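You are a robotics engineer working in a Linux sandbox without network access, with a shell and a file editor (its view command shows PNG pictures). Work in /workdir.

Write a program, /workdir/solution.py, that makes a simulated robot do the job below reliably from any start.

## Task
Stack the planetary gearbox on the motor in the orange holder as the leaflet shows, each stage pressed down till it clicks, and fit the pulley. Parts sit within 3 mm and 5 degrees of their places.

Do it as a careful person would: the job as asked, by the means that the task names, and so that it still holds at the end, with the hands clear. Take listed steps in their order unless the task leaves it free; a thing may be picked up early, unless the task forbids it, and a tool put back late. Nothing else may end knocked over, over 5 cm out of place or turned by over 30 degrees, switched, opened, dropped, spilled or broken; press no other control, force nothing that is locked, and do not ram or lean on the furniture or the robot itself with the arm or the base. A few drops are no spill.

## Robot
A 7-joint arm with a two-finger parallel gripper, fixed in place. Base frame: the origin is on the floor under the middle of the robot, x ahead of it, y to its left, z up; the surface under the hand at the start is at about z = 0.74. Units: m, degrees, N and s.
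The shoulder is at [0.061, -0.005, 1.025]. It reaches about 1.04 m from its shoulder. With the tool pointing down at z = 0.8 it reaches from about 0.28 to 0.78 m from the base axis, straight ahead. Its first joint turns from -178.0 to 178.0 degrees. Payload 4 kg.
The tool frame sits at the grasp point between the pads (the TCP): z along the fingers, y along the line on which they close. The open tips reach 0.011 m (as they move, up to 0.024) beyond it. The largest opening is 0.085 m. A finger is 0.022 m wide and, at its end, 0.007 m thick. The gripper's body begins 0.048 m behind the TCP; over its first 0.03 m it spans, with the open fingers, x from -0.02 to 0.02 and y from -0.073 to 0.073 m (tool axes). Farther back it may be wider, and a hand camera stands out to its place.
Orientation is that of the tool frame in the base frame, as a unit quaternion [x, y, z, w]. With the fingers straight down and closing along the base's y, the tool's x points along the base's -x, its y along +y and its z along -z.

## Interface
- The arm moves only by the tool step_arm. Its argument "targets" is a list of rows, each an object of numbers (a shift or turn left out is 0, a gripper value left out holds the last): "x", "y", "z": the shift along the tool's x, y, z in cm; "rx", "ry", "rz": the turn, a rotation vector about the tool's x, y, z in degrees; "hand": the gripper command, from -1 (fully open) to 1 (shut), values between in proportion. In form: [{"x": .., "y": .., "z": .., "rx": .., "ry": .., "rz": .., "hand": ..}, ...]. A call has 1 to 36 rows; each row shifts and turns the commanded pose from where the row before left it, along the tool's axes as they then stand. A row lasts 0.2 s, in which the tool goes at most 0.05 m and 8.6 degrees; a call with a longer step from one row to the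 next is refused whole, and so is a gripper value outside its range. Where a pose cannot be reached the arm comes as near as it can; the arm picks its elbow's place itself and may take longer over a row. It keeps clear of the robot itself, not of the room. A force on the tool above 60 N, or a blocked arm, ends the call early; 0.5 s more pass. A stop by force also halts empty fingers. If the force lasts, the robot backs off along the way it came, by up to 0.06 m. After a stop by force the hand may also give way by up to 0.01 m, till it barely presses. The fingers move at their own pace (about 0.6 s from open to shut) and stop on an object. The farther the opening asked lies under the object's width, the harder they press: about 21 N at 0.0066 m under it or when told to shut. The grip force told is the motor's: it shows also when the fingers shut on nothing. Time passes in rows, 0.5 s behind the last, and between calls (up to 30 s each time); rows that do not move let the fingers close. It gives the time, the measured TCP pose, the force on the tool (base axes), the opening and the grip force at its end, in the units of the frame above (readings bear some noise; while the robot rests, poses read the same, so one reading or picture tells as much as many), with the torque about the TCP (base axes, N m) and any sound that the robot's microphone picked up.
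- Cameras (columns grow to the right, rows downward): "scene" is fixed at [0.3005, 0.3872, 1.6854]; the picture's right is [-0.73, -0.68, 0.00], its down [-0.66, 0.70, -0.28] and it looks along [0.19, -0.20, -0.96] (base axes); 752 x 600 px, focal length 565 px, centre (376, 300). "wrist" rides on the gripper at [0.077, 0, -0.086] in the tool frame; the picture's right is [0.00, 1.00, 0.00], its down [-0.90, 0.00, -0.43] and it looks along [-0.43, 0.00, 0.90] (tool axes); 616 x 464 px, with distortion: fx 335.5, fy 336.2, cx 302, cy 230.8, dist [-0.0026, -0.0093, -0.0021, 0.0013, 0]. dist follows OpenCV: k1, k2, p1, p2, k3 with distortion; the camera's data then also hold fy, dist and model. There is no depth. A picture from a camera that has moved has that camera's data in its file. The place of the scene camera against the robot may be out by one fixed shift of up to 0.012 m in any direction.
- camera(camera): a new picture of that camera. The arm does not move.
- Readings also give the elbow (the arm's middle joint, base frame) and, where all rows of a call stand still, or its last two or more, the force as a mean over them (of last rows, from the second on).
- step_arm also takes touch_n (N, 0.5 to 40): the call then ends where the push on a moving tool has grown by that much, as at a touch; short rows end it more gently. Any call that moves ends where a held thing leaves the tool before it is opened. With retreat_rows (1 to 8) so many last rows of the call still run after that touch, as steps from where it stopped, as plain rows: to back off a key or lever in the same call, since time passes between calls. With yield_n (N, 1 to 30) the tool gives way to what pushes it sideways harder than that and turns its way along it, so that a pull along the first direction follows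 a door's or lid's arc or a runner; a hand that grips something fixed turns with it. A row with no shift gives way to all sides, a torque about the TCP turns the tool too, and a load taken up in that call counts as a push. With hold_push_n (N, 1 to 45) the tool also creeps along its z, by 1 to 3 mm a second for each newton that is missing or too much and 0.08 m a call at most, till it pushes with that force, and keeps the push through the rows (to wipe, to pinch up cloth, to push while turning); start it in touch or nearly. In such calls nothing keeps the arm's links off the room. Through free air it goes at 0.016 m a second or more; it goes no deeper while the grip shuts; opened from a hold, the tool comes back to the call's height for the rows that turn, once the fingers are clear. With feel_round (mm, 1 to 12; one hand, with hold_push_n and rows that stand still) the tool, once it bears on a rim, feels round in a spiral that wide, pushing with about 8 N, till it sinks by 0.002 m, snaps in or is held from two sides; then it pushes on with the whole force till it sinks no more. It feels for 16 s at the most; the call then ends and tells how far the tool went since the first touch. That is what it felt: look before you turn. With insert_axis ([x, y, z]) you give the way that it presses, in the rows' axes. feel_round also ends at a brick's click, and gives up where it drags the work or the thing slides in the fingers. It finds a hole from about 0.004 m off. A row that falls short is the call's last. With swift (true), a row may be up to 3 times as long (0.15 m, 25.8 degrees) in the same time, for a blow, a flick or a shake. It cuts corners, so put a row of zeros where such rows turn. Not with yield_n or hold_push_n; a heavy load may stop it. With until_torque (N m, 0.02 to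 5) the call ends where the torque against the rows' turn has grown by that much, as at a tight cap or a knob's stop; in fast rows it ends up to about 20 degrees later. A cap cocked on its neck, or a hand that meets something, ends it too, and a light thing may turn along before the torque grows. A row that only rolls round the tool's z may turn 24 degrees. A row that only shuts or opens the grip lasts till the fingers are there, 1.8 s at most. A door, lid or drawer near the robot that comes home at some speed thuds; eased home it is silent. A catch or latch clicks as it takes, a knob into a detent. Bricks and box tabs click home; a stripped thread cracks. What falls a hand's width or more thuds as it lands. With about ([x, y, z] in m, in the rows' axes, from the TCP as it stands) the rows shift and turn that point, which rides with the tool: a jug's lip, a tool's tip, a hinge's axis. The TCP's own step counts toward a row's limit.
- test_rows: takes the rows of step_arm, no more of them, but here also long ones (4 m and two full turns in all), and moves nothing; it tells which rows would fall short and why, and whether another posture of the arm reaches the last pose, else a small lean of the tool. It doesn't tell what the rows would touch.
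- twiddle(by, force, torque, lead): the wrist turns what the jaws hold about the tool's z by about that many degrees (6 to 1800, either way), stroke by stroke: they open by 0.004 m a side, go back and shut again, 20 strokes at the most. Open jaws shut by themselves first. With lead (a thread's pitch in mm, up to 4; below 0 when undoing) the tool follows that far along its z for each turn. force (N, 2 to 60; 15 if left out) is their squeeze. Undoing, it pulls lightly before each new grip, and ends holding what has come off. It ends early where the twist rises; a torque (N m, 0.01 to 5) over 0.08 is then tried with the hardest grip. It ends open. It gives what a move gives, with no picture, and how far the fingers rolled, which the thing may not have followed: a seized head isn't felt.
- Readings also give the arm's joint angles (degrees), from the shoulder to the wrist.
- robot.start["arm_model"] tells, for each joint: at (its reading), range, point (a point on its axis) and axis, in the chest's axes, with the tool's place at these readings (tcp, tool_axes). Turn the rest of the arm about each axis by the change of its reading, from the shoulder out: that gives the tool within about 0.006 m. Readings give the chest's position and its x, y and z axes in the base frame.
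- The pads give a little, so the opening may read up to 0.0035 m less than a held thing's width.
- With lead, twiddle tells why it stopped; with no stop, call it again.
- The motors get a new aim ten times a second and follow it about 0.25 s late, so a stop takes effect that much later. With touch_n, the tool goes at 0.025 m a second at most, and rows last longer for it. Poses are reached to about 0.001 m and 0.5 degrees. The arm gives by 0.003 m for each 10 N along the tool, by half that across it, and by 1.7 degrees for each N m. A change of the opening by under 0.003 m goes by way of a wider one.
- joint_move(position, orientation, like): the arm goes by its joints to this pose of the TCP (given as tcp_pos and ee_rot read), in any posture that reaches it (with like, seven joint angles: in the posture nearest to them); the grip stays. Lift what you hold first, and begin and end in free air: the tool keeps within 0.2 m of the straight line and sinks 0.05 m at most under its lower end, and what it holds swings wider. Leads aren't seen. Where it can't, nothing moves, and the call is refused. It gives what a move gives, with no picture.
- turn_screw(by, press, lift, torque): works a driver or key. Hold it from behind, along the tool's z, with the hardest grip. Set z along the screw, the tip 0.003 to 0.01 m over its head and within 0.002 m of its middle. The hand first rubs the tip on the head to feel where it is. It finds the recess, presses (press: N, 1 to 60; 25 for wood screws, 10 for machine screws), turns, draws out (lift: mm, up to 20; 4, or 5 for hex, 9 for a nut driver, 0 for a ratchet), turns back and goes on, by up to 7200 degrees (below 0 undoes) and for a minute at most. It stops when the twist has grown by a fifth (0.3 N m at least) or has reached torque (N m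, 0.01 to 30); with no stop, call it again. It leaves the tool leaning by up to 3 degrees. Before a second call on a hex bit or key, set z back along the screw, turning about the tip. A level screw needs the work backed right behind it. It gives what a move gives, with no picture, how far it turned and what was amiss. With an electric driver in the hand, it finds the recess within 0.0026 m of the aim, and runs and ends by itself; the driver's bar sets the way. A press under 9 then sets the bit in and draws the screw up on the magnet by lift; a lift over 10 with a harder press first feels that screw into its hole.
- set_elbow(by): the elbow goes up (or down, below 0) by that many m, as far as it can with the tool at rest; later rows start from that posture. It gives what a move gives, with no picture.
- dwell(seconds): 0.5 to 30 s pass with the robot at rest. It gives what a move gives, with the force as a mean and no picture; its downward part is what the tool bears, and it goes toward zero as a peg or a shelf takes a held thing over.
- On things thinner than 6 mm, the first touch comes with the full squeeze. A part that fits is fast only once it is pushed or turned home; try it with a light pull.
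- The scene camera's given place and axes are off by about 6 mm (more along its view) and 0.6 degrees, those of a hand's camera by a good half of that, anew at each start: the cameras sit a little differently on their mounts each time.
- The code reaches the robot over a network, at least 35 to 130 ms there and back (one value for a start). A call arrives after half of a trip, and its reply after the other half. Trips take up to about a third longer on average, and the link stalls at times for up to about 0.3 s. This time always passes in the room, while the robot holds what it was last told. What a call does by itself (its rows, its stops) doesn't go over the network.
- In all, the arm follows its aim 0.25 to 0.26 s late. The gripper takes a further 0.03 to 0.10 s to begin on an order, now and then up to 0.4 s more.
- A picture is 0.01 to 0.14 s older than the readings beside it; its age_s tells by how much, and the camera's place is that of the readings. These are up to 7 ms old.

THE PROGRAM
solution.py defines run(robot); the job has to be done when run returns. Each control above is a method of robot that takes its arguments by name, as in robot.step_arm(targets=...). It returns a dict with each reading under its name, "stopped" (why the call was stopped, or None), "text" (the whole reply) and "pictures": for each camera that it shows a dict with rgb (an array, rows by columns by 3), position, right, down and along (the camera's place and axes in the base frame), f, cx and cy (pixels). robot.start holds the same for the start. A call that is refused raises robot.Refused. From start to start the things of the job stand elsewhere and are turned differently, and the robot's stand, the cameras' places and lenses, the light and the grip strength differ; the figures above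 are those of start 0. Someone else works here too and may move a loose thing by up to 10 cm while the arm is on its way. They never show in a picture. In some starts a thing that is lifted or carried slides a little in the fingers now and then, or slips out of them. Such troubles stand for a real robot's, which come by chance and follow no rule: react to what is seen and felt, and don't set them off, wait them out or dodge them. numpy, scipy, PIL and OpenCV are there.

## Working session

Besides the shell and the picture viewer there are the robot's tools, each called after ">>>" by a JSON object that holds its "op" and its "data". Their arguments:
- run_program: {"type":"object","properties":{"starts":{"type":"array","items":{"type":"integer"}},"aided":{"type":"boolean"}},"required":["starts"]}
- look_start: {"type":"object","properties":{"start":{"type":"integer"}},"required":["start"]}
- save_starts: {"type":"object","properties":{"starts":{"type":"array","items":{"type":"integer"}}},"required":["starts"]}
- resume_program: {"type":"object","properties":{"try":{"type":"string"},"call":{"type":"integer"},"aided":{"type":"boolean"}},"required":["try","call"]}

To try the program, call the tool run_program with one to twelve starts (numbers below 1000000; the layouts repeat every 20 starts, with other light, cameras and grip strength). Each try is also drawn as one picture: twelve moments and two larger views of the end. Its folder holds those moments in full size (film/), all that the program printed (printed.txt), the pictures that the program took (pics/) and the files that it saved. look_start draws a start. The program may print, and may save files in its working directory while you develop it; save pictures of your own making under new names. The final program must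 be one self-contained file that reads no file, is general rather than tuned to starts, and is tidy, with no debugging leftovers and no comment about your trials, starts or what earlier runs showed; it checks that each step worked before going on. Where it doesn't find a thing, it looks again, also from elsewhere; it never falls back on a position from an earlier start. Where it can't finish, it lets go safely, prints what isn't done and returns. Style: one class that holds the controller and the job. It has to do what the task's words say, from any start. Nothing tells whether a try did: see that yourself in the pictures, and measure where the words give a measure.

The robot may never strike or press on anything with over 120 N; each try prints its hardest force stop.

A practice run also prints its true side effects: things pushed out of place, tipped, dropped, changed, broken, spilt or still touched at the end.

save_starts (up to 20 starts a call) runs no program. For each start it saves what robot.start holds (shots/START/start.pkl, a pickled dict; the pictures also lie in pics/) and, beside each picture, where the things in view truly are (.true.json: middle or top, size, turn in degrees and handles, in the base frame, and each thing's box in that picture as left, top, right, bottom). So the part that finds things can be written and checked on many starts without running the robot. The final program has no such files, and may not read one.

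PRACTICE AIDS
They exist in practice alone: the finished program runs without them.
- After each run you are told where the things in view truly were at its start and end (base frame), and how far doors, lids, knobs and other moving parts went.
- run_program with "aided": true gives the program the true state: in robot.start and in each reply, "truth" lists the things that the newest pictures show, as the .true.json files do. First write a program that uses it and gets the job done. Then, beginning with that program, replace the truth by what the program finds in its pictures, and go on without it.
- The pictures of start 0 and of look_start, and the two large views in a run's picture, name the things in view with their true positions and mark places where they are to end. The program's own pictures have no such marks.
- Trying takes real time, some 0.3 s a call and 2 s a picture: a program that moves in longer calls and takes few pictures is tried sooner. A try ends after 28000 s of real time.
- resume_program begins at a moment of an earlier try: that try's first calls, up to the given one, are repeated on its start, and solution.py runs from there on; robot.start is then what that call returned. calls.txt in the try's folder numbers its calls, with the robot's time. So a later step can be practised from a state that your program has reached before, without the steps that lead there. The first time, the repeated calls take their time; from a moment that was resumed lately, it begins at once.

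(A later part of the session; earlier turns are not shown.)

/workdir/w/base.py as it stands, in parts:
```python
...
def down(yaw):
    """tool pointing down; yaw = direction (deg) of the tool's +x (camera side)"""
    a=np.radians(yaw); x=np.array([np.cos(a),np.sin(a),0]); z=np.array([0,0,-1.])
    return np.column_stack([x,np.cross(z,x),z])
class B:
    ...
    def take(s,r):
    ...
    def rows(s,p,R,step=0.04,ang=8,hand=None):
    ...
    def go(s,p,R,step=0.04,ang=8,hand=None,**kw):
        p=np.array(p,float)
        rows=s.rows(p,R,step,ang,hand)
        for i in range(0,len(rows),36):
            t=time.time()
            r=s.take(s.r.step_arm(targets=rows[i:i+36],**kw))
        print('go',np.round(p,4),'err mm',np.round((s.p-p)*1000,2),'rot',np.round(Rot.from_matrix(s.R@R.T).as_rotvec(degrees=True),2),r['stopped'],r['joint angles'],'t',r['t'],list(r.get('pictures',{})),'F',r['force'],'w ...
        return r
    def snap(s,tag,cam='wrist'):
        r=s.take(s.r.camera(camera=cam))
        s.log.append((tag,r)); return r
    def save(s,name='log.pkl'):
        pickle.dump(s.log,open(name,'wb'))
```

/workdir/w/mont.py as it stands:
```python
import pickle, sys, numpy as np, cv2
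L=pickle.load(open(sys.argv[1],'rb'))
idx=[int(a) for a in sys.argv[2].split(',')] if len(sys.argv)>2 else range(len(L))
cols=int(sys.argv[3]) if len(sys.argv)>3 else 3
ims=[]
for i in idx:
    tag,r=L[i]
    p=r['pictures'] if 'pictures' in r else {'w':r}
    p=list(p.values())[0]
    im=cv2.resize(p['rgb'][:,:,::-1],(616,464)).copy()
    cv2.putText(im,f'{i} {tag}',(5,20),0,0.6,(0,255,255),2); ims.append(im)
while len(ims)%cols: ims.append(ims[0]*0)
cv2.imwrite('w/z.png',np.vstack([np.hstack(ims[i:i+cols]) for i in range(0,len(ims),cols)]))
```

View /workdir/w/z.png

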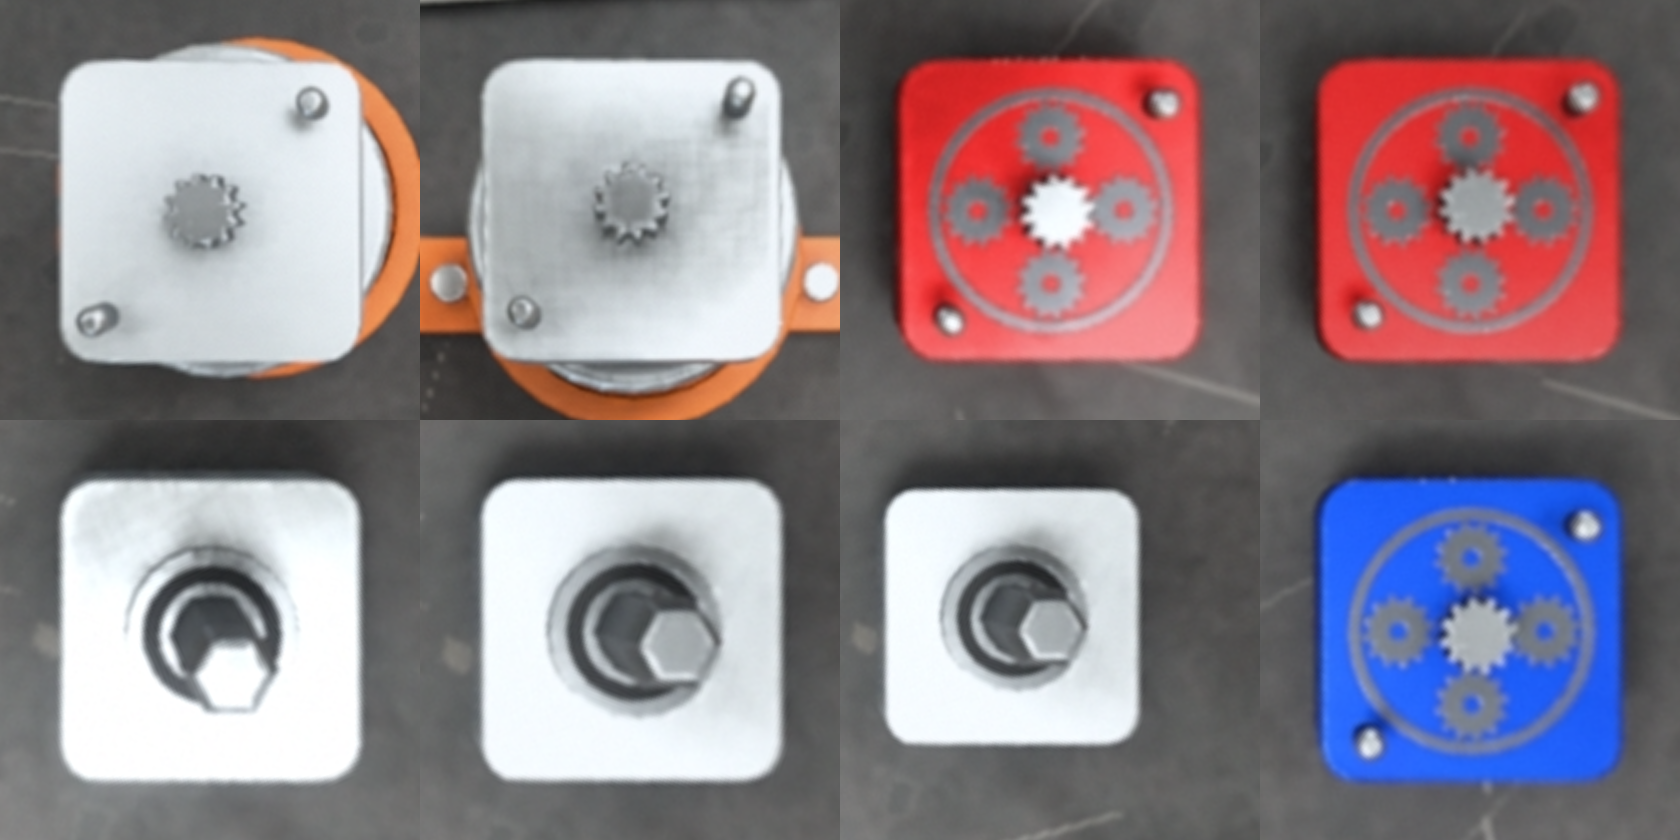

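```bash
cd /workdir && cat w/base.py > solution.py; cat >> solution.py <<'E'
def run(robot):
    b=B(robot)
    def st(rows,**kw):
        r=b.take(robot.step_arm(targets=rows,**kw))
        print('  st',rows[0],len(rows),kw,'->',np.round(b.p*1000,1),r['ee_rot'],'F',r['force'],r.get('mean force'),'T',r['wrist_torque'],'w',r['width'],r['finger_force'],'t',r['t'],r['stopped'],[k for k in r if k not in robot.start])
        return r
    def fine(p,R,n=3):
        for i in range(n): b.go(p,R)
    R=down(167.84); c=np.array([0.41617,-0.54438,0])
    b.go(c+[0,0,0.95],R,hand=-0.6)
    b.go(c+[0,0,0.80],R); b.snap('pre')
    for i in range(2): b.take(robot.dwell(seconds=1)); print('dwell',b.p)
    for d in [0.03]*6+[-0.03]*8+[0.1]*3+[-0.1]*3: st([dict(x=d)])
    for d in [0.05]*4+[-0.05]*6: st([dict(y=d)])
    for d in [0.2]*3+[-0.2]*4: st([dict(rz=d)])
    fine(c+[0,0,0.80],R,4)
    b.go(c+[0,0,0.765],R,step=0.01); fine(c+[0,0,0.765],R,2)
    b.snap('open')
    r=st([dict(hand=1)]); print(r['text'])
    st([dict(hand=1)]*2)
    b.snap('closed')
    b.go(c+[0,0,0.90],R); b.snap('lifted'); print(b.log[-1][1]['truth'])
    m=np.array([0.21094,-0.55979,0]); R=down(179.57)
    b.go(m+[0,0,0.90],R); b.snap('over')
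    b.go(m+[0,0,0.86],R); b.snap('over')
    b.go(m+[0,0,0.84],R,step=0.01); fine(m+[0,0,0.84],R,3); b.snap('hover'); print(b.log[-1][1]['truth'])
    for i in range(18):
        r=st([dict(z=0.1),dict(),dict()])
        if r['force'][2]>8: break
    b.snap('touch'); print(b.log[-1][1]['truth'])
    for i in range(25):
        r=st([dict(z=0.1),dict(),dict()])
        if 'click' in r['text']: print(r['text'])
        if r['force'][2]>45: break
    b.snap('pressed'); print(b.log[-1][1]['truth'])
    b.snap('scene','scene')
    b.save()
E
```

```text
(no output)
```

>>> {"op": "run_program", "data": {"starts": [6], "aided": true}}

```text
start 6: the program ran to its end; ended at 54 s after 69 calls; force stops 0; side effects: pg motor is still touched; picture: runs/004_start6/film.png
truly, at the start (base frame, m): toothed pulley middle [0.119, -0.554, 0.749], turned -158.0 degrees; blue gear stage middle [0.415, -0.545, 0.753], turned -12.0 degrees; red gear stage middle [0.168, -0.463, 0.753], turned -74.0 degrees; output stage middle [0.041, -0.509, 0.764], turned -24.0 degrees; arm motor middle [0.21, -0.56, 0.785], turned -180.0 degrees; green gear stage middle [0.335, -0.475, 0.753], turned 172.0 degrees
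truly, at the end (base frame, m): toothed pulley middle [0.119, -0.554, 0.749], turned -158.0 degrees; blue gear stage middle [0.413, -0.547, 0.753], turned -12.0 degrees; red gear stage middle [0.168, -0.463, 0.753], turned -74.0 degrees; output stage middle [0.041, -0.509, 0.764], turned -24.0 degrees; arm motor middle [0.21, -0.56, 0.785], turned 180.0 degrees; planetary gearbox leaflet middle [0.16, -0.734, 0.873], turned -177.0 degrees; green gear stage middle [0.335, -0.475, 0.753], turned 172.0 degrees; cordless driver middle [0.137, -0.983, 0.768], turned 0.0 degrees
: [0.042, 0.041, 0.018], 'yaw': -158.0, 'tilt': 0, 'foot_top_z': [0.74, 0.758]}, {'name': 'blue gear stage', 'centre': [0.413, -0.547, 0.753], 'size': [0.05, 0.05, 0.027], 'yaw': -12.0, 'tilt': 0, 'foot_top_z': [0.74, 0.767]}, {'name': 'red gear stage', 'centre': [0.168, -0.463, 0.753], 'size': [0.05, 0.05, 0.027], 'yaw': -74.0, 'tilt': 0, 'foot_top_z': [0.74, 0.767]}, {'name': 'output stage', 'centre': [0.041, -0.509, 0.764], 'size': [0.05, 0.05, 0.048], 'yaw': -24.0, 'tilt': 0, 'foot_top_z': [0.74, 0.788]}, {'name': 'arm motor', 'centre': [0.21, -0.56, 0.785], 'size': [0.06, 0.06, 0.083], 'yaw': 180.0, 'tilt': 0, 'foot_top_z': [0.744, 0.827]}, {'name': 'planetary gearbox leaflet', 'centre': [0.16, -0.734, 0.873], 'size': [0.42, 0.193, 0.265], 'yaw': -177.0, 'tilt': 0, 'foot_top_z': [0.74, 1.005]}, {'name': 'green gear stage', 'centre': [0.335, -0.475, 0.753], 'size': [0.05, 0.05, 0.027], 'yaw': 172.0, 'tilt': 0, 'foot_top_z': [0.74, 0.767]}, {'name': 'cordless driver', 'centre': [0.137, -0.983, 0.768], 'size': [0.145, 0.223, 0.056], 'yaw': 0.0, 'tilt': 0, 'foot_top_z': [0.74, 0.796]}]
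  st {'z': 0.1} 3 {} -> [ 211.8 -559.9  849.7] [0.004, 1.0, -0.004, 0.0] F [-3.7, 17.5, 56.8] [-3.53, 17.65, 56.88] T [0.42, 0.19, -0.03] w 0.0001 18.4 t 54.4 None ['mean force', "joints allow a turn about the tool's z of"]
[{'name': 'toothed pulley', 'centre': [0.119, -0.554, 0.749], 'size': [0.042, 0.041, 0.018], 'yaw': -158.0, 'tilt': 0, 'foot_top_z': [0.74, 0.758]}, {'name': 'blue gear stage', 'centre': [0.413, -0.547, 0.753], 'size': [0.05, 0.05, 0.027], 'yaw': -12.0, 'tilt': 0, 'foot_top_z': [0.74, 0.767]}, {'name': 'red gear stage', 'centre': [0.168, -0.463, 0.753], 'size': [0.05, 0.05, 0.027], 'yaw': -74.0, 'tilt': 0, 'foot_top_z': [0.74, 0.767]}, {'name': 'output stage', 'centre': [0.041, -0.509, 0.764], 'size': [0.05, 0.05, 0.048], 'yaw': -24.0, 'tilt': 0, 'foot_top_z': [0.74, 0.788]}, {'name': 'arm motor', 'centre': [0.21, -0.56, 0.785], 'size': [0.06, 0.06, 0.083], 'yaw': 180.0, 'tilt': 0, 'foot_top_z': [0.744, 0.827]}, {'name': 'planetary gearbox leaflet', 'centre': [0.16, -0.734, 0.873], 'size': [0.42, 0.193, 0.265], 'yaw': -177.0, 'tilt': 0, 'foot_top_z': [0.74, 1.005]}, {'name': 'green gear stage', 'centre': [0.335, -0.475, 0.753], 'size': [0.05, 0.05, 0.027], 'yaw': 172.0, 'tilt': 0, 'foot_top_z': [0.74, 0.767]}, {'name': 'cordless driver', 'centre': [0.137, -0.983, 0.768], 'size': [0.145, 0.223, 0.056], 'yaw': 0.0, 'tilt': 0, 'foot_top_z': [0.74, 0.796]}]
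```

```bash
cd /workdir && cat runs/004_start6/printed.txt | sed -E "s/\{'name': '(toothed|red|output|green|planetary|cordless)[^}]*\},? ?//g" | cut -c1-260
```

```text
go [ 0.4162 -0.5444  0.95  ] err mm [-2.97  1.18  0.1 ] rot [0.04 0.34 0.1 ] None [-56.0, 52.8, 3.2, 40.7, -2.4, 86.8, -134.0] t 2.4 [] F [-1.0, 0.3, -0.5] w 0.0682
go [ 0.4162 -0.5444  0.8   ] err mm [ 2.63 -0.62  0.7 ] rot [-0.02 -0.23  0.1 ] None [-56.0, 59.8, 2.2, 53.9, -2.2, 66.3, -134.1] t 3.9 [] F [-0.6, 0.2, -0.3] w 0.0682
dwell [ 0.4187 -0.5451  0.8011]
dwell [ 0.4187 -0.5451  0.8011]
  st {'x': 0.03} 1 {} -> [ 418.7 -545.1  801.1] [0.105, 0.994, 0.0, 0.002] F [-0.7, -0.3, 0.5] None T [-0.02, -0.03, -0.01] w 0.0682 0.0 t 7.8 None ["joints allow a turn about the tool's z of"]
  st {'x': 0.03} 1 {} -> [ 418.7 -545.1  801.1] [0.105, 0.994, 0.0, 0.002] F [0.6, -0.8, -0.2] None T [0.03, 0.01, 0.0] w 0.0682 0.1 t 8.5 None ["joints allow a turn about the tool's z of"]
  st {'x': 0.03} 1 {} -> [ 419.1 -545.3  799.9] [0.105, 0.994, 0.0, 0.002] F [-0.1, -0.5, 0.2] None T [0.04, 0.01, -0.01] w 0.0682 0.0 t 9.2 None ["joints allow a turn about the tool's z of"]
  st {'x': 0.03} 1 {} -> [ 419.  -545.3  799.9] [0.105, 0.994, 0.0, 0.002] F [0.0, 0.3, 0.0] None T [0.0, -0.02, -0.03] w 0.0682 0.1 t 10.0 None ["joints allow a turn about the tool's z of"]
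  st {'x': 0.03} 1 {} -> [ 418.2 -544.6  799. ] [0.105, 0.994, 0.0, 0.002] F [0.6, 0.1, 0.6] None T [0.01, -0.03, 0.0] w 0.0682 0.0 t 10.7 None ["joints allow a turn about the tool's z of"]
  st {'x': 0.03} 1 {} -> [ 418.2 -544.6  799. ] [0.105, 0.994, 0.0, 0.002] F [0.2, 0.0, 0.0] None T [-0.01, -0.01, -0.01] w 0.0682 0.1 t 11.5 None ["joints allow a turn about the tool's z of"]
  st {'x': -0.03} 1 {} -> [ 418.8 -544.9  799. ] [0.105, 0.994, 0.0, 0.002] F [0.5, 0.1, -0.4] None T [0.02, 0.0, 0.01] w 0.0682 0.0 t 12.2 None ["joints allow a turn about the tool's z of"]
  st {'x': -0.03} 1 {} -> [ 418.7 -545.1  799.9] [0.105, 0.994, 0.0, 0.002] F [-0.1, -0.1, 0.4] None T [0.0, -0.02, -0.03] w 0.0682 0.1 t 12.9 None ["joints allow a turn about the tool's z of"]
  st {'x': -0.03} 1 {} -> [ 418.7 -545.1  799.8] [0.105, 0.994, 0.0, 0.002] F [0.3, -0.3, -0.6] None T [-0.06, -0.01, -0.02] w 0.0682 0.0 t 13.7 None ["joints allow a turn about the tool's z of"]
  st {'x': -0.03} 1 {} -> [ 420.2 -546.5  801.4] [0.105, 0.994, -0.001, 0.003] F [0.4, -0.5, 0.5] None T [0.03, 0.01, -0.03] w 0.0682 0.1 t 14.4 None ["joints allow a turn about the tool's z of"]
  st {'x': -0.03} 1 {} -> [ 420.4 -544.8  800.6] [0.105, 0.994, 0.0, 0.002] F [-0.1, 0.7, 0.4] None T [0.01, 0.04, 0.02] w 0.0682 0.2 t 15.2 None ["joints allow a turn about the tool's z of"]
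  st {'x': -0.03} 1 {} -> [ 421.  -545.4  799.8] [0.105, 0.994, 0.0, 0.002] F [-0.5, -0.6, -0.3] None T [0.0, 0.0, 0.01] w 0.0682 0.1 t 15.9 None ["joints allow a turn about the tool's z of"]
  st {'x': -0.03} 1 {} -> [ 421.  -545.5  799.9] [0.105, 0.994, 0.0, 0.002] F [-0.4, -0.6, -0.2] None T [0.0, 0.01, 0.01] w 0.0682 0.0 t 16.6 None ["joints allow a turn about the tool's z of"]
  st {'x': -0.03} 1 {} -> [ 421.8 -546.2  801.1] [0.105, 0.994, 0.0, 0.002] F [0.5, -0.4, 0.9] None T [0.04, 0.04, 0.0] w 0.0682 0.0 t 17.4 None ["joints allow a turn about the tool's z of"]
  st {'x': 0.1} 1 {} -> [ 418.9 -545.5  799.4] [0.105, 0.994, 0.0, 0.002] F [0.0, -0.2, 0.4] None T [0.0, -0.01, 0.0] w 0.0682 0.1 t 18.1 None ["joints allow a turn about the tool's z of"]
  st {'x': 0.1} 1 {} -> [ 419.1 -545.2  800.5] [0.105, 0.994, 0.0, 0.002] F [-0.8, 0.3, 0.1] None T [-0.02, 0.02, 0.0] w 0.0682 0.1 t 18.9 None ["joints allow a turn about the tool's z of"]
  st {'x': 0.1} 1 {} -> [ 417.2 -545.3  800.2] [0.105, 0.994, 0.0, 0.002] F [0.4, 0.4, 0.0] None T [-0.05, 0.02, 0.02] w 0.0682 0.0 t 19.6 None ["joints allow a turn about the tool's z of"]
  st {'x': -0.1} 1 {} -> [ 418.9 -544.9  800.7] [0.105, 0.994, 0.0, 0.002] F [0.4, -0.7, 0.6] None T [0.03, 0.02, -0.02] w 0.0682 0.1 t 20.4 None ["joints allow a turn about the tool's z of"]
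  st {'x': -0.1} 1 {} -> [ 418.6 -545.   800.5] [0.105, 0.994, 0.0, 0.002] F [0.2, -0.1, 0.3] None T [0.0, 0.01, -0.02] w 0.0682 0.1 t 21.1 None ["joints allow a turn about the tool's z of"]
  st {'x': -0.1} 1 {} -> [ 420.1 -545.   799.2] [0.105, 0.994, 0.0, 0.002] F [-0.4, 0.7, 0.2] None T [0.0, 0.0, -0.01] w 0.0682 0.1 t 21.8 None ["joints allow a turn about the tool's z of"]
  st {'y': 0.05} 1 {} -> [ 420.3 -545.1  800.5] [0.105, 0.994, 0.0, 0.002] F [0.1, -0.2, -0.6] None T [0.01, 0.0, 0.01] w 0.0682 0.0 t 22.6 None ["joints allow a turn about the tool's z of"]
  st {'y': 0.05} 1 {} -> [ 420.9 -544.1  800.2] [0.105, 0.994, 0.0, 0.002] F [0.3, 0.2, 0.4] None T [0.02, 0.03, 0.02] w 0.0682 0.0 t 23.3 None ["joints allow a turn about the tool's z of"]
  st {'y': 0.05} 1 {} -> [ 420.8 -544.3  800.5] [0.105, 0.994, 0.0, 0.002] F [0.0, -0.1, 0.4] None T [-0.01, 0.01, 0.02] w 0.0682 0.0 t 24.1 None ["joints allow a turn about the tool's z of"]
  st {'y': 0.05} 1 {} -> [ 421.8 -543.   800.3] [0.105, 0.994, 0.0, 0.002] F [-0.7, 0.5, 0.3] None T [0.03, 0.01, 0.04] w 0.0682 0.0 t 24.8 None ["joints allow a turn about the tool's z of"]
  st {'y': -0.05} 1 {} -> [ 421.7 -543.1  800.5] [0.105, 0.994, 0.0, 0.002] F [-0.1, -0.4, -0.3] None T [-0.01, -0.01, -0.01] w 0.0682 0.1 t 25.6 None ["joints allow a turn about the tool's z of"]
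  st {'y': -0.05} 1 {} -> [ 421.7 -543.1  800.3] [0.105, 0.994, 0.0, 0.002] F [0.2, 0.7, 0.0] None T [-0.01, 0.0, 0.01] w 0.0682 0.1 t 26.3 None ["joints allow a turn about the tool's z of"]
  st {'y': -0.05} 1 {} -> [ 420.8 -544.   801.3] [0.105, 0.994, 0.0, 0.002] F [0.7, 0.2, 0.0] None T [-0.03, -0.01, 0.0] w 0.0682 0.0 t 27.0 None ["joints allow a turn about the tool's z of"]
  st {'y': -0.05} 1 {} -> [ 420.2 -544.9  800.5] [0.105, 0.994, 0.0, 0.002] F [-0.6, 0.2, -0.2] None T [0.02, -0.01, 0.04] w 0.0682 0.1 t 27.8 None ["joints allow a turn about the tool's z of"]
  st {'y': -0.05} 1 {} -> [ 420.2 -546.2  800.6] [0.105, 0.994, 0.0, 0.002] F [-0.2, 0.6, 0.8] None T [-0.01, 0.0, 0.01] w 0.0682 0.0 t 28.5 None ["joints allow a turn about the tool's z of"]
  st {'y': -0.05} 1 {} -> [ 420.2 -546.1  800.4] [0.105, 0.994, 0.0, 0.002] F [-0.8, -0.4, -0.6] None T [-0.04, 0.01, 0.0] w 0.0682 0.0 t 29.3 None ["joints allow a turn about the tool's z of"]
  st {'rz': 0.2} 1 {} -> [ 419.7 -547.   800.7] [0.11, 0.994, 0.0, 0.002] F [0.4, -0.3, -1.0] None T [-0.04, 0.0, 0.02] w 0.0682 0.0 t 30.0 None ["joints allow a turn about the tool's z of"]
  st {'rz': 0.2} 1 {} -> [ 419.7 -546.8  800.3] [0.11, 0.994, 0.0, 0.002] F [0.0, 0.0, 0.8] None T [0.02, -0.02, 0.01] w 0.0682 0.1 t 30.7 None ["joints allow a turn about the tool's z of"]
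  st {'rz': 0.2} 1 {} -> [ 419.8 -546.8  800.4] [0.11, 0.994, 0.0, 0.002] F [-0.1, 0.4, 0.0] None T [0.0, 0.0, 0.02] w 0.0682 0.0 t 31.5 None ["joints allow a turn about the tool's z of"]
  st {'rz': -0.2} 1 {} -> [ 419.8 -546.8  800.5] [0.11, 0.994, 0.0, 0.002] F [-1.1, -0.1, 0.0] None T [-0.02, 0.01, -0.01] w 0.0682 0.0 t 32.2 None ["joints allow a turn about the tool's z of"]
  st {'rz': -0.2} 1 {} -> [ 420.4 -546.   799.5] [0.11, 0.994, 0.0, 0.002] F [0.2, 0.6, 0.1] None T [-0.01, 0.03, -0.02] w 0.0682 0.0 t 33.0 None ["joints allow a turn about the tool's z of"]
  st {'rz': -0.2} 1 {} -> [ 420.4 -546.2  799.5] [0.105, 0.994, 0.0, 0.002] F [-0.1, -1.2, 0.4] None T [0.02, -0.05, 0.03] w 0.0682 0.0 t 33.7 None ["joints allow a turn about the tool's z of"]
  st {'rz': -0.2} 1 {} -> [ 420.3 -546.2  799.5] [0.105, 0.994, 0.0, 0.002] F [0.1, 0.0, -0.1] None T [-0.03, 0.04, -0.02] w 0.0682 0.0 t 34.4 None ["joints allow a turn about the tool's z of"]
go [ 0.4162 -0.5444  0.8   ] err mm [ 1.33 -1.12  0.5 ] rot [-0.02 -0.23  0.1 ] None [-55.9, 59.7, 2.6, 54.0, -2.6, 66.1, -133.8] t 35.2 [] F [0.1, 1.0, -0.1] w 0.0682
go [ 0.4162 -0.5444  0.8   ] err mm [0.03 0.58 0.5 ] rot [-0.02 -0.23  0.1 ] None [-56.0, 59.4, 2.6, 54.7, -2.6, 65.7, -133.8] t 35.9 [] F [0.9, -0.4, -0.1] w 0.0682
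go [ 0.4162 -0.5444  0.8   ] err mm [-1.07  0.38 -0.9 ] rot [0.37 0.19 0.1 ] None [-55.9, 59.8, 2.7, 54.0, -2.5, 66.6, -133.8] t 36.7 [] F [-0.7, 0.3, -0.1] w 0.0682
go [ 0.4162 -0.5444  0.8   ] err mm [0.13 0.58 0.4 ] rot [-0.33  0.15 -0.47] None [-55.5, 59.4, 3.0, 54.9, -2.5, 65.6, -134.5] t 37.4 [] F [-0.1, -0.1, 0.3] w 0.0682
go [ 0.4162 -0.5444  0.765 ] err mm [-0.07  0.08  0.3 ] rot [-0.02 -0.23 -0.01] None [-55.8, 62.0, 3.0, 55.9, -3.1, 62.1, -133.4] t 38.7 [] F [-0.6, -0.4, -0.1] w 0.0682
go [ 0.4162 -0.5444  0.765 ] err mm [-0.17  0.18  0.1 ] rot [-0.02 -0.23 -0.01] None [-55.8, 62.0, 2.9, 55.9, -3.1, 62.0, -133.4] t 39.5 [] F [-0.6, 0.4, -0.2] w 0.0682
go [ 0.4162 -0.5444  0.765 ] err mm [ 0.73 -0.12 -0.5 ] rot [0.05 0.46 0.1 ] None [-55.3, 62.5, 3.3, 54.9, -2.8, 63.0, -133.9] t 40.2 [] F [0.8, -0.4, -0.2] w 0.0682
  st {'hand': 1} 1 {} -> [ 416.8 -544.7  764.9] [0.105, 0.994, -0.001, -0.005] F [0.3, 0.0, -0.8] [-0.02, 0.12, 0.04] T [0.0, 0.0, 0.0] w 0.0501 28.7 t 41.7 None ['mean force', "joints allow a turn about the tool's z of"]
t: 41.7
tcp_pos: [0.4168, -0.5447, 0.7649]
ee_rot: [0.105, 0.994, -0.001, -0.005]
force: [0.3, 0.0, -0.8]
mean force: [-0.02, 0.12, 0.04]
wrist_torque: [0.0, 0.0, 0.0]
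width: 0.0501
finger_force: 28.7
joint angles: [-55.3, 62.5, 3.4, 54.9, -2.8, 62.9, -133.9]
elbow: [0.2679, -0.312, 1.2206]
joints allow a turn about the tool's z of: [60.0, -340.0]
chest position: [0.0001, -0.0001, 1.0247]
chest axes: [[1.0, 0.0, 0.0], [0.0, 1.0, 0.0], [0.0, 0.0, 1.0]]
  st {'hand': 1} 2 {} -> [ 416.8 -544.7  764.9] [0.105, 0.994, -0.001, -0.005] F [0.6, 1.3, -0.1] [0.03, 0.24, -0.15] T [-0.01, 0.01, 0.02] w 0.0501 27.7 t 42.7 None ['mean force', "joints allow a turn about the tool's z of"]
go [ 0.4162 -0.5444  0.9   ] err mm [-0.27 -1.52 -0.2 ] rot [0.14 0.22 0.1 ] stopped in row 4: the held thing left the tool; the commanded pose is now the measured one [-56.0, 54.7, 2.9, 45.9, -2.4, 79.6, -134.0] t 45.3 [] F [-0.3, 0.5, -0.4] w 0.0001
[{'name': 'blue gear stage', 'centre': [0.413, -0.547, 0.753], 'size': [0.05, 0.05, 0.027], 'yaw': -12.0, 'tilt': 0, 'foot_top_z': [0.74, 0.767]}, {'name': 'arm motor', 'centre': [0.21, -0.56, 0.785], 'size': [0.06, 0.06, 0.083], 'yaw': -180.0, 'tilt': 0, 'foo
go [ 0.2109 -0.5598  0.9   ] err mm [203.26  13.29  -0.4 ] rot [  0.     0.34 -11.74] stopped in row 1: the held thing left the tool; the commanded pose is now the measured one [-55.9, 54.7, 3.4, 46.0, -2.6, 79.6, -133.9] t 46.0 [] F [-2.1, 0.0, -0.6] w 0.0001
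go [ 0.2109 -0.5598  0.86  ] err mm [ 0.56 -0.01 -3.7 ] rot [ 0.23 -0.23 -0.14] None [-74.9, 46.3, 0.4, 72.1, -0.6, 61.7, -105.0] t 48.6 [] F [0.3, -0.1, 0.4] w 0.0001
go [ 0.2109 -0.5598  0.84  ] err mm [0.86 0.19 9.8 ] rot [-0.34  0.12  0.2 ] None [-74.4, 46.4, 0.8, 73.3, -0.4, 59.9, -105.0] t 49.6 [] F [-0.9, 2.5, 12.5] w 0.0001
go [ 0.2109 -0.5598  0.84  ] err mm [ 0.76 -0.21  9.8 ] rot [ 0.11 -0.23 -0.03] None [-74.6, 46.8, 0.8, 72.5, -0.8, 60.7, -104.9] t 50.5 [] F [-2.2, 8.8, 26.9] w 0.0001
go [ 0.2109 -0.5598  0.84  ] err mm [ 0.76 -0.01  9.8 ] rot [-0.46 -0.23 -0.14] None [-75.2, 46.5, -0.3, 73.3, 0.2, 59.7, -105.7] t 51.2 [] F [-3.2, 13.3, 42.3] w 0.0001
go [ 0.2109 -0.5598  0.84  ] err mm [ 0.86 -0.11  9.7 ] rot [-0.34 -0.11 -0.03] None [-75.1, 46.8, -0.2, 72.7, 0.1, 60.3, -105.7] t 51.9 [] F [-2.8, 18.2, 53.1] w 0.0001
[{'name': 'blue gear stage', 'centre': [0.413, -0.547, 0.753], 'size': [0.05, 0.05, 0.027], 'yaw': -12.0, 'tilt': 0, 'foot_top_z': [0.74, 0.767]}, {'name': 'arm motor', 'centre': [0.21, -0.56, 0.785], 'size': [0.06, 0.06, 0.083], 'yaw': 180.0, 'tilt': 0, 'foot
  st {'z': 0.1} 3 {} -> [ 211.8 -559.9  849.7] [0.004, 1.0, -0.004, 0.0] F [-4.6, 17.0, 56.7] [-3.64, 18.12, 56.74] T [0.45, 0.2, -0.03] w 0.0001 17.6 t 53.1 None ['mean force', "joints allow a turn about the tool's z of"]
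[{'name': 'blue gear stage', 'centre': [0.413, -0.547, 0.753], 'size': [0.05, 0.05, 0.027], 'yaw': -12.0, 'tilt': 0, 'foot_top_z': [0.74, 0.767]}, {'name': 'arm motor', 'centre': [0.21, -0.56, 0.785], 'size': [0.06, 0.06, 0.083], 'yaw': 180.0, 'tilt': 0, 'foot
  st {'z': 0.1} 3 {} -> [ 211.8 -559.9  849.7] [0.004, 1.0, -0.004, 0.0] F [-3.7, 17.5, 56.8] [-3.53, 17.65, 56.88] T [0.42, 0.19, -0.03] w 0.0001 18.4 t 54.4 None ['mean force', "joints allow a turn about the tool's z of"]
[{'name': 'blue gear stage', 'centre': [0.413, -0.547, 0.753], 'size': [0.05, 0.05, 0.027], 'yaw': -12.0, 'tilt': 0, 'foot_top_z': [0.74, 0.767]}, {'name': 'arm motor', 'centre': [0.21, -0.56, 0.785], 'size': [0.06, 0.06, 0.083], 'yaw': 180.0, 'tilt': 0, 'foot
```

```bash
cd /workdir && python3 w/mont.py runs/004_start6/log.pkl 0,1,2,3,6,9; tail -22 runs/004_start6/calls.txt | head -12
```

```text
48 39.5 s step_arm
49 40.2 s step_arm
50 40.3 s camera
51 41.7 s step_arm
52 42.7 s step_arm
53 42.7 s camera
54 45.3 s step_arm
55 45.3 s camera
56 46.0 s step_arm
57 46.1 s camera
58 48.6 s step_arm
59 48.6 s camera
```

View /workdir/w/z.png

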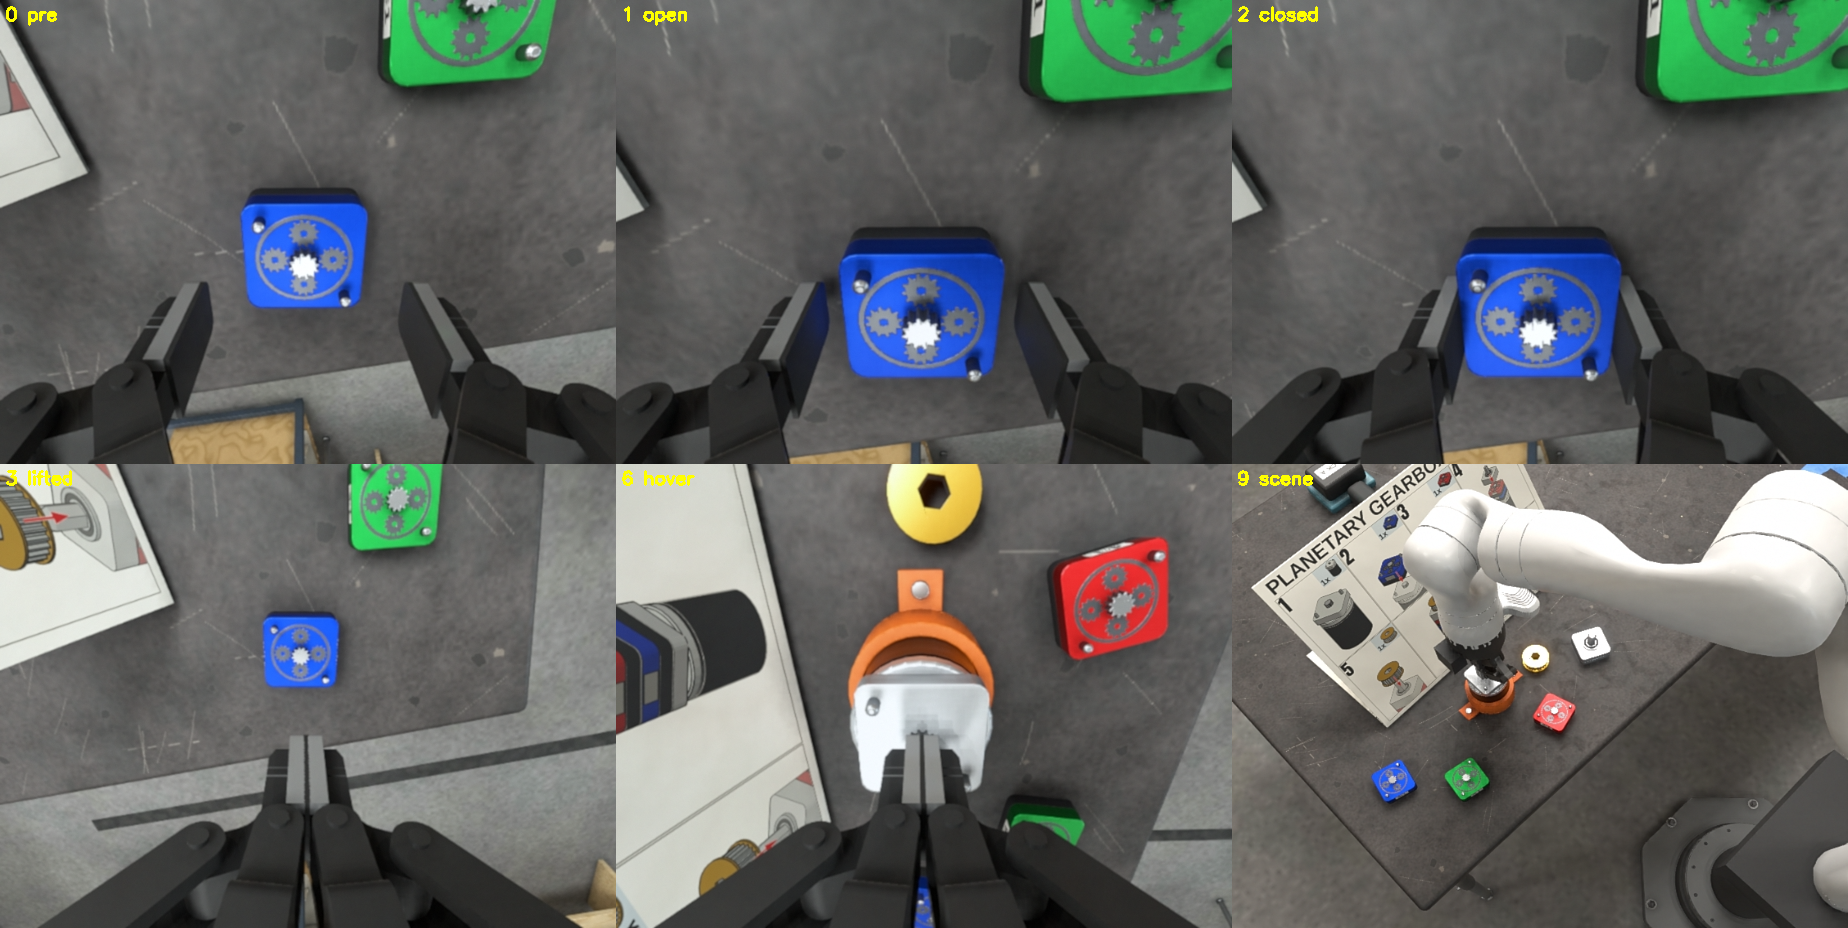

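```bash
cd /workdir && mkdir -p src && cat > src/vis.py <<'E'
import cv2
import numpy as np
from scipy.spatial.transform import Rotation

# ---------------------------------------------------------------- geometry


def pose(position, yaw=0.0):
    """4x4 pose of an upright frame; yaw in degrees."""
    T = np.eye(4)
    T[:3, :3] = Rotation.from_euler("z", yaw, degrees=True).as_matrix()
    T[:3, 3] = position
    return T


def nudge(twist):
    """4x4 pose from a shift (m) and a rotation vector (rad)."""
    T = np.eye(4)
    T[:3, :3] = Rotation.from_rotvec(twist[3:]).as_matrix()
    T[:3, 3] = twist[:3]
    return T


def twist_of(T):
    return np.r_[T[:3, 3], Rotation.from_matrix(T[:3, :3]).as_rotvec()]


def apply(T, points):
    return points @ T[:3, :3].T + T[:3, 3]


def yaw_of(T):
    return np.degrees(np.arctan2(T[1, 0], T[0, 0]))


def wrap(angle, period=360.0):
    return (angle + period / 2) % period - period / 2


inv = np.linalg.inv

# ------------------------------------------------------------- part models
# A part's frame sits in the middle of its top face. An edge is a row of
# point (3), normal (3, pointing off the face that it bounds) and a flag that
# tells whether a side wall hangs below it.


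def circle_edges(radius, z=0.0, outward=1, wall=0, count=40):
    a = np.linspace(0, 2 * np.pi, count, endpoint=False)
    n = np.c_[np.cos(a), np.sin(a), 0 * a]
    return np.c_[n * radius + [0, 0, z], n * outward, np.full(count, wall)]


def polygon_edges(sides, apothem, half_length, z=0.0, outward=1, wall=0, count=15):
    t = np.linspace(-half_length, half_length, count)
    side = np.c_[t, 0 * t + apothem, 0 * t + z]
    rows = []
    for k in range(sides):
        turn = pose([0, 0, 0], 360.0 * k / sides)
        rows.append(np.c_[apply(turn, side), np.tile(turn[:3, 1] * outward, (count, 1)), np.full(count, wall)])
    return np.vstack(rows)


def plate_edges(half=0.0248, corner=0.0058):
    arcs = circle_edges(corner, wall=1, count=16)
    arcs = arcs[np.arange(16) % 4 > 0]
    arcs[:, :2] += np.sign(arcs[:, :2]) * (half - corner)
    return np.vstack([polygon_edges(4, half, half - corner, wall=1), arcs])


PIN = 0.0177
PINS = [(PIN, PIN, 0.0028, 0.007), (-PIN, -PIN, 0.0028, 0.007), (0, 0, 0.007, 0.007)]
STAGE = dict(edges=np.vstack([plate_edges(), circle_edges(0.0207, outward=-1), circle_edges(0.019)]),
             posts=PINS, height=0.020, width=0.050, period=90)
MODELS = {
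    "motor": dict(edges=plate_edges(), posts=PINS, height=0.080, width=0.050, period=90),
    "blue stage": STAGE,
    "red stage": STAGE,
    "green stage": STAGE,
    "output stage": dict(edges=np.vstack([plate_edges(), circle_edges(0.0113, 0.002, outward=-1)]),
                         posts=[(0, 0, 0.0078, 0.028)], height=0.020, width=0.050, period=90),
    "pulley": dict(edges=np.vstack([circle_edges(0.0208, wall=1, count=60),
                                    polygon_edges(6, 0.0067, 0.0028, outward=-1, count=7)]),
                   posts=[], height=0.018, width=0.042, period=60),
}

# ------------------------------------------------------------------ vision


def make_view(picture):
    """A picture, balanced so that its median is grey, with its camera's data."""
    rgb = picture["rgb"].astype(np.float32)
    median = np.median(rgb[::4, ::4].reshape(-1, 3), axis=0)
    T = np.eye(4)
    T[:3, :3] = Rotation.from_matrix(np.c_[picture["right"], picture["down"], picture["along"]]).as_matrix()
    T[:3, 3] = picture["position"]
    return dict(rgb=cv2.GaussianBlur(rgb * (median.mean() / median).astype(np.float32), (0, 0), 0.6), T=T,
                f=np.array([picture["f"], picture.get("fy", picture["f"])]),
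                c=np.array([picture["cx"], picture["cy"]]), dist=np.array(picture.get("dist", np.zeros(5))))


def project(view, points):
    """Pixels of points given in the camera's frame."""
    depth = np.maximum(points[..., 2], 1e-3)
    x, y = np.clip(points[..., 0] / depth, -2, 2), np.clip(points[..., 1] / depth, -2, 2)
    k1, k2, p1, p2, k3 = view["dist"]
    r = x * x + y * y
    g = 1 + r * (k1 + r * (k2 + r * k3))
    xy = np.stack([x * g + 2 * p1 * x * y + p2 * (r + 2 * x * x), y * g + p1 * (r + 2 * y * y) + 2 * p2 * x * y], -1)
    return xy * view["f"] + view["c"]


def sample(image, pixels):
    """Image values at pixels (any shape); NaN outside the picture."""
    flat = pixels.reshape(-1, 2).astype(np.float32)
    grid = np.pad(flat, ((0, -len(flat) % 512), (0, 0))).reshape(-1, 512, 2)
    values = cv2.remap(image, grid, None, cv2.INTER_LINEAR, borderValue=(np.nan,) * 4)
    return values.reshape(-1, *image.shape[2:])[:len(flat)].reshape(pixels.shape[:-1] + image.shape[2:])


def visible_edges(model, part_in_camera):
    """The model's edges that are neither behind a post nor blurred into their own side wall."""
    edges = model["edges"]
    ray = inv(part_in_camera)[:3, 3] - edges[:, :3]
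    facing = (ray * edges[:, 3:6]).sum(1) / np.linalg.norm(ray, axis=1)
    keep = (edges[:, 6] == 0) | (facing < 0.01) | (facing > 0.14)
    for x, y, radius, height in model["posts"]:
        run = ray[:, :2] * ((height - edges[:, 2]) / ray[:, 2])[:, None]
        to_post = np.array([x, y]) - edges[:, :2]
        along = np.clip((to_post * run).sum(1) / ((run * run).sum(1) + 1e-12), 0, 1)
        keep &= np.linalg.norm(to_post - along[:, None] * run, axis=1) > radius
    return edges[keep]


def face_colour(view, model, part_in_camera):
    edges = model["edges"]
    colours = sample(view["rgb"], project(view, apply(part_in_camera, edges[:, :3] - 0.002 * edges[:, 3:6])))
    colours = colours[np.isfinite(colours[:, 0])]
    return np.median(colours, axis=0) if len(colours) else np.zeros(3, np.float32)


def measure_edges(view, model, part_in_camera, reach):
    """Seeks each edge within reach pixels. Gives the model points, the image
    lines found for them (as planes through the camera) and the share found."""
    edges = visible_edges(model, part_in_camera)
    points = apply(part_in_camera, edges[:, :3])
    normals = edges[:, 3:6] @ part_in_camera[:3, :3].T
    pixels = project(view, points)
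    tangent = project(view, points + 1e-4 * np.cross(part_in_camera[:3, 2], normals)) - pixels
    across = np.c_[tangent[:, 1], -tangent[:, 0]] / (np.linalg.norm(tangent, axis=1)[:, None] + 1e-12)
    across *= np.sign(((project(view, points + 1e-4 * normals) - pixels) * across).sum(1))[:, None]
    steps = np.arange(-reach - 1, reach + 1.01, 0.25)
    profile = sample(view["rgb"], pixels[:, None] + steps[:, None] * across[:, None])
    unlike = np.nan_to_num(np.linalg.norm(profile - face_colour(view, model, part_in_camera), axis=2), nan=0.0)
    rise, steps = unlike[:, 6:] - unlike[:, :-6], steps[3:-3]
    best = (rise * np.exp(-0.5 * (steps / reach) ** 2)).argmax(1)
    strength = rise[np.arange(len(best)), best]
    peak = np.clip(rise - 0.6 * strength[:, None], 0, None) * (np.abs(steps - steps[best][:, None]) < 1.6)
    offset = (peak * steps).sum(1) / (peak.sum(1) + 1e-9)
    found = (strength > 12) & (np.abs(steps[best]) < reach) & np.isfinite(profile).all((1, 2))
    xy = points[:, :2] / points[:, 2:]
    lines = np.c_[across * view["f"], -(across * view["f"] * xy).sum(1) - offset]
    share = np.mean(found & (np.abs(offset) < 1.0))
    return edges[found, :3], lines[found], share


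UPRIGHT = np.array([1, 1, 1, 1e-6, 1e-6, 1])
STILL = np.full(6, 1e-9)


def fit(views, model, T, mount, freedom=UPRIGHT, mount_freedom=STILL, reaches=(4, 3, 2, 2)):
    """Fits a part's pose T to its edges in the views. The freedoms are the
    spreads (m, rad) within which the pose and the camera's mount may change.
    Gives the pose, the mount and the share of edges found in each view."""
    T0, mount0 = T, mount
    prior = np.r_[0.3 / np.asarray(freedom), 0.3 / np.asarray(mount_freedom)] ** 2
    for reach in reaches:
        seen = [measure_edges(view, model, inv(view["T"] @ mount) @ T, reach) for view in views]
        for _ in range(4):
            H = np.diag(prior)
            b = prior * np.r_[twist_of(inv(T0) @ T), twist_of(inv(mount0) @ mount)]
            for view, (points, lines, _) in zip(views, seen):
                to_camera = inv(view["T"] @ mount) @ T
                X = apply(to_camera, points)
                error = (lines * X).sum(1) / X[:, 2]
                slope = (lines - error[:, None] * [0, 0, 1]) / X[:, 2:]
                local = slope @ to_camera[:3, :3]
                J = np.c_[local, np.cross(points, local), -slope, -np.cross(X, slope)]
                weight = 0.2 / (1 + (error / (0.2 * reach)) ** 2)
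                H += (J.T * weight) @ J
                b += (J.T * weight) @ error
            step = -np.linalg.solve(H, b)
            T, mount = T @ nudge(step[:6]), mount @ nudge(step[6:])
    return T, mount, [measure_edges(view, model, inv(view["T"] @ mount) @ T, 2)[2] for view in views]
E
cat > w/geo.py <<'E'
import sys,pickle; sys.path.insert(0,'src')
from vis import *
np.set_printoptions(precision=3,suppress=True,linewidth=160)
L=pickle.load(open('runs/003_start6/log.pkl','rb'))
V=[make_view(list(r['pictures'].values())[0]) for t,r in L]
T={x['name']:x for x in L[3][1]['truth']}
x=np.load('w/x0.npy'); mount=nudge(x[:6])
objs={'arm motor':('motor',0.820,range(0,11)),'red gear stage':('red stage',0.760,range(28,34)),'output stage':('output stage',0.760,range(34,40)),'blue gear stage':('blue stage',0.76,range(19,22)),'toothed pulley':('pulley',0.758,range(22,28))}
for n,(k,z,ids) in objs.items():
    P=pose([*T[n]['centre'][:2],z],T[n]['yaw']); vs=[V[i] for i in ids]
    P,_,sh=fit(vs,MODELS[k],P,mount)
    print(n,P[:3,3]*1000,yaw_of(P),np.array(sh))
    for v in vs:
        Q,_,s=fit([v],MODELS[k],P,mount); print('    ',(Q[:3,3]-P[:3,3])*1000,round(yaw_of(Q)-yaw_of(P),2),np.array(s))
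    Q,m,sh=fit(vs,MODELS[k],P,mount,mount_freedom=[.004]*3+[.006]*3); print('  free',Q[:3,3]*1000,yaw_of(Q),twist_of(m)*1000,np.array(sh))
print(x[:6]*1000)
E
time python3 w/geo.py
```

```text
arm motor [ 210.761 -559.635  820.761] 179.59209777441126 [0.853 0.913 0.829 0.86  0.929 1.    0.792 0.857 0.855 0.857 0.887]
     [-0.872 -0.25   3.441] -0.03 [0.897]
     [-0.749 -0.173  1.551] -0.05 [0.913]
     [-0.272 -0.272  0.363] -0.11 [0.9]
     [-0.201  0.124  0.513] -0.12 [0.947]
     [-0.376  0.055  1.376] 0.22 [1.]
     [-0.341  0.419  0.684] -0.05 [1.]
     [ 0.046 -0.044  0.74 ] 0.11 [0.806]
     [0.3   0.836 2.526] 0.08 [0.871]
     [0.04  0.506 0.403] 0.14 [0.841]
     [-0.115 -0.072 -0.34 ] 0.07 [0.893]
     [0.272 0.018 0.352] -0.11 [0.868]
  free [ 210.836 -559.769  820.001] 179.74633745282853 [-1.487  0.365  5.558  5.981  2.427  0.431] [0.868 0.913 0.886 0.93  0.929 1.    0.736 0.843 0.826 0.768 0.887]
red gear stage [ 168.92  -462.563  760.143] -73.8116152422003 [0.851 0.867 0.828 0.763 0.8   0.731]
     [-0.283 -0.095  0.416] 0.02 [0.824]
     [-0.351 -0.326 -0.562] 0.09 [0.84]
     [-0.05  -0.625 -2.122] 1.43 [0.806]
     [-0.571  0.566  2.142] -0.13 [0.701]
     [0.071 0.087 0.202] -0.27 [0.778]
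     [ 0.009 -0.137 -0.675] -0.05 [0.828]
  free [ 168.595 -462.278  758.689] -73.86865778601756 [-1.376 -0.563  5.339  5.122  1.151  5.363] [0.845 0.933 0.776 0.756 0.815 0.724]
output stage [  41.716 -508.576  760.986] -24.614010756248828 [1.    0.833 1.    1.    0.99  1.   ]
     [0.067 0.901 2.43 ] -0.04 [1.]
     [0.092 0.669 0.966] -0.0 [1.]
     [-0.026 -0.013  0.227] 0.01 [1.]
     [-0.715  0.285  2.396] 0.01 [1.]
     [-0.517  0.385  0.527] -0.05 [1.]
     [-0.095  0.107  1.019] -0.08 [1.]
  free [  41.731 -508.783  758.872] -24.748947446654036 [-1.56  -0.381  6.903  4.848  2.093  5.922] [1.    0.976 1.    1.    1.    1.   ]
blue gear stage [ 416.434 -544.72   759.376] -12.003504329017435 [0.75  0.75  0.769]
     [-0.311  0.515  1.687] -0.06 [0.683]
     [-0.335  0.249  0.565] -0.02 [0.838]
     [-0.016 -0.021  0.315] -0.01 [0.761]
  free [ 416.241 -544.662  759.811] -11.880994303508345 [-1.227  0.394  3.992  4.927  0.965  1.305] [0.708 0.757 0.761]
toothed pulley [ 120.048 -553.17   759.664] -158.14722186230046 [0.978 0.842 0.61  0.833 0.768 0.671]
     [-0.305  0.566  2.292] -3.01 [0.978]
     [-0.046  1.004  1.705] -8.22 [0.842]
     [-0.003 -0.889 -0.575] -0.96 [0.805]
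     [-0.789  0.57   3.677] 8.18 [0.833]
     [-1.044  0.66   2.435] -10.24 [0.779]
     [-0.554  0.352  2.259] -4.75 [0.699]
  free [ 120.217 -553.325  760.364] -158.975912405744 [-1.51   1.378  4.504  7.216  3.447  1.293] [0.967 0.989 0.549 0.867 0.832 0.671]
[-1.376  0.429  4.423  5.208  1.755  3.698]
real	0m5.411s
user	0m4.657s
sys	0m0.641s
```

```bash
cd /workdir && cat > w/tools.py <<'E'
import sys,pickle; sys.path.insert(0,'src')
from vis import *
np.set_printoptions(precision=3,suppress=True,linewidth=160)
def rect(v,mount,P,half=0.035,n=420,z=0):
    g=(np.arange(n)-(n-1)/2)*2*half/n; X=np.stack([*np.meshgrid(g,-g),np.full((n,n),z)],-1)
    return np.nan_to_num(sample(v['rgb'],project(v,apply(inv(v['T']@mount)@P,X)))).clip(0,255).astype(np.uint8)[:,:,::-1].copy()
def overlay(v,model,C,n=420,half=0.04,meas=True):
    c=project(v,C[:3,3]); s=v['f'][0]*half/C[2,3]; k=n/2/s
    M=np.array([[k,0,n/2-k*c[0]],[0,k,n/2-k*c[1]]])
    im=cv2.warpAffine(v['rgb'].clip(0,255).astype(np.uint8)[:,:,::-1],M,(n,n),flags=cv2.INTER_CUBIC).copy()
    e=visible_edges(model,C)
    for p in project(v,apply(C,e[:,:3])): cv2.circle(im,tuple(np.round((M@[*p,1])*16).astype(int)),16,(0,255,0),-1,cv2.LINE_AA,4)
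    return im
def grid(ims,cols,name='w/z.png'):
    ims=list(ims)
    while len(ims)%cols: ims.append(ims[0]*0)
    cv2.imwrite(name,np.vstack([np.hstack(ims[i:i+cols]) for i in range(0,len(ims),cols)]))
E
cat > w/geo2.py <<'E'
from tools import *
L=pickle.load(open('runs/003_start6/log.pkl','rb'))
V=[make_view(list(r['pictures'].values())[0]) for t,r in L]
x=np.load('w/x0.npy'); mount=nudge(x[:6])
P=pose([.120048,-.55317,.758],-158)
ims=[rect(V[i],mount,P,0.025,500) for i in (23,24,26,27)]
P=pose([.041716,-.508576,.760],-24.4)
ims+=[rect(V[i],mount,P,0.025,500,z) for i,z in ((36,0.002),(39,0.002),(38,0.002),(39,0.028))]
for im in ims:
    for k in range(0,500,50): cv2.line(im,(k,246),(k,254),(0,255,0)); cv2.line(im,(246,k),(254,k),(0,255,0))
grid(ims,4)
E
PYTHONPATH=w python3 w/geo2.py
```

```text
Traceback (most recent call last):
  File "/workdir/w/geo2.py", line 1, in <module>
    from tools import *
  File "/workdir/w/tools.py", line 2, in <module>
    from vis import *
  File "/workdir/src/vis.py", line 1, in <module>
    import cv2
ModuleNotFoundError: No module named 'cv2'
```

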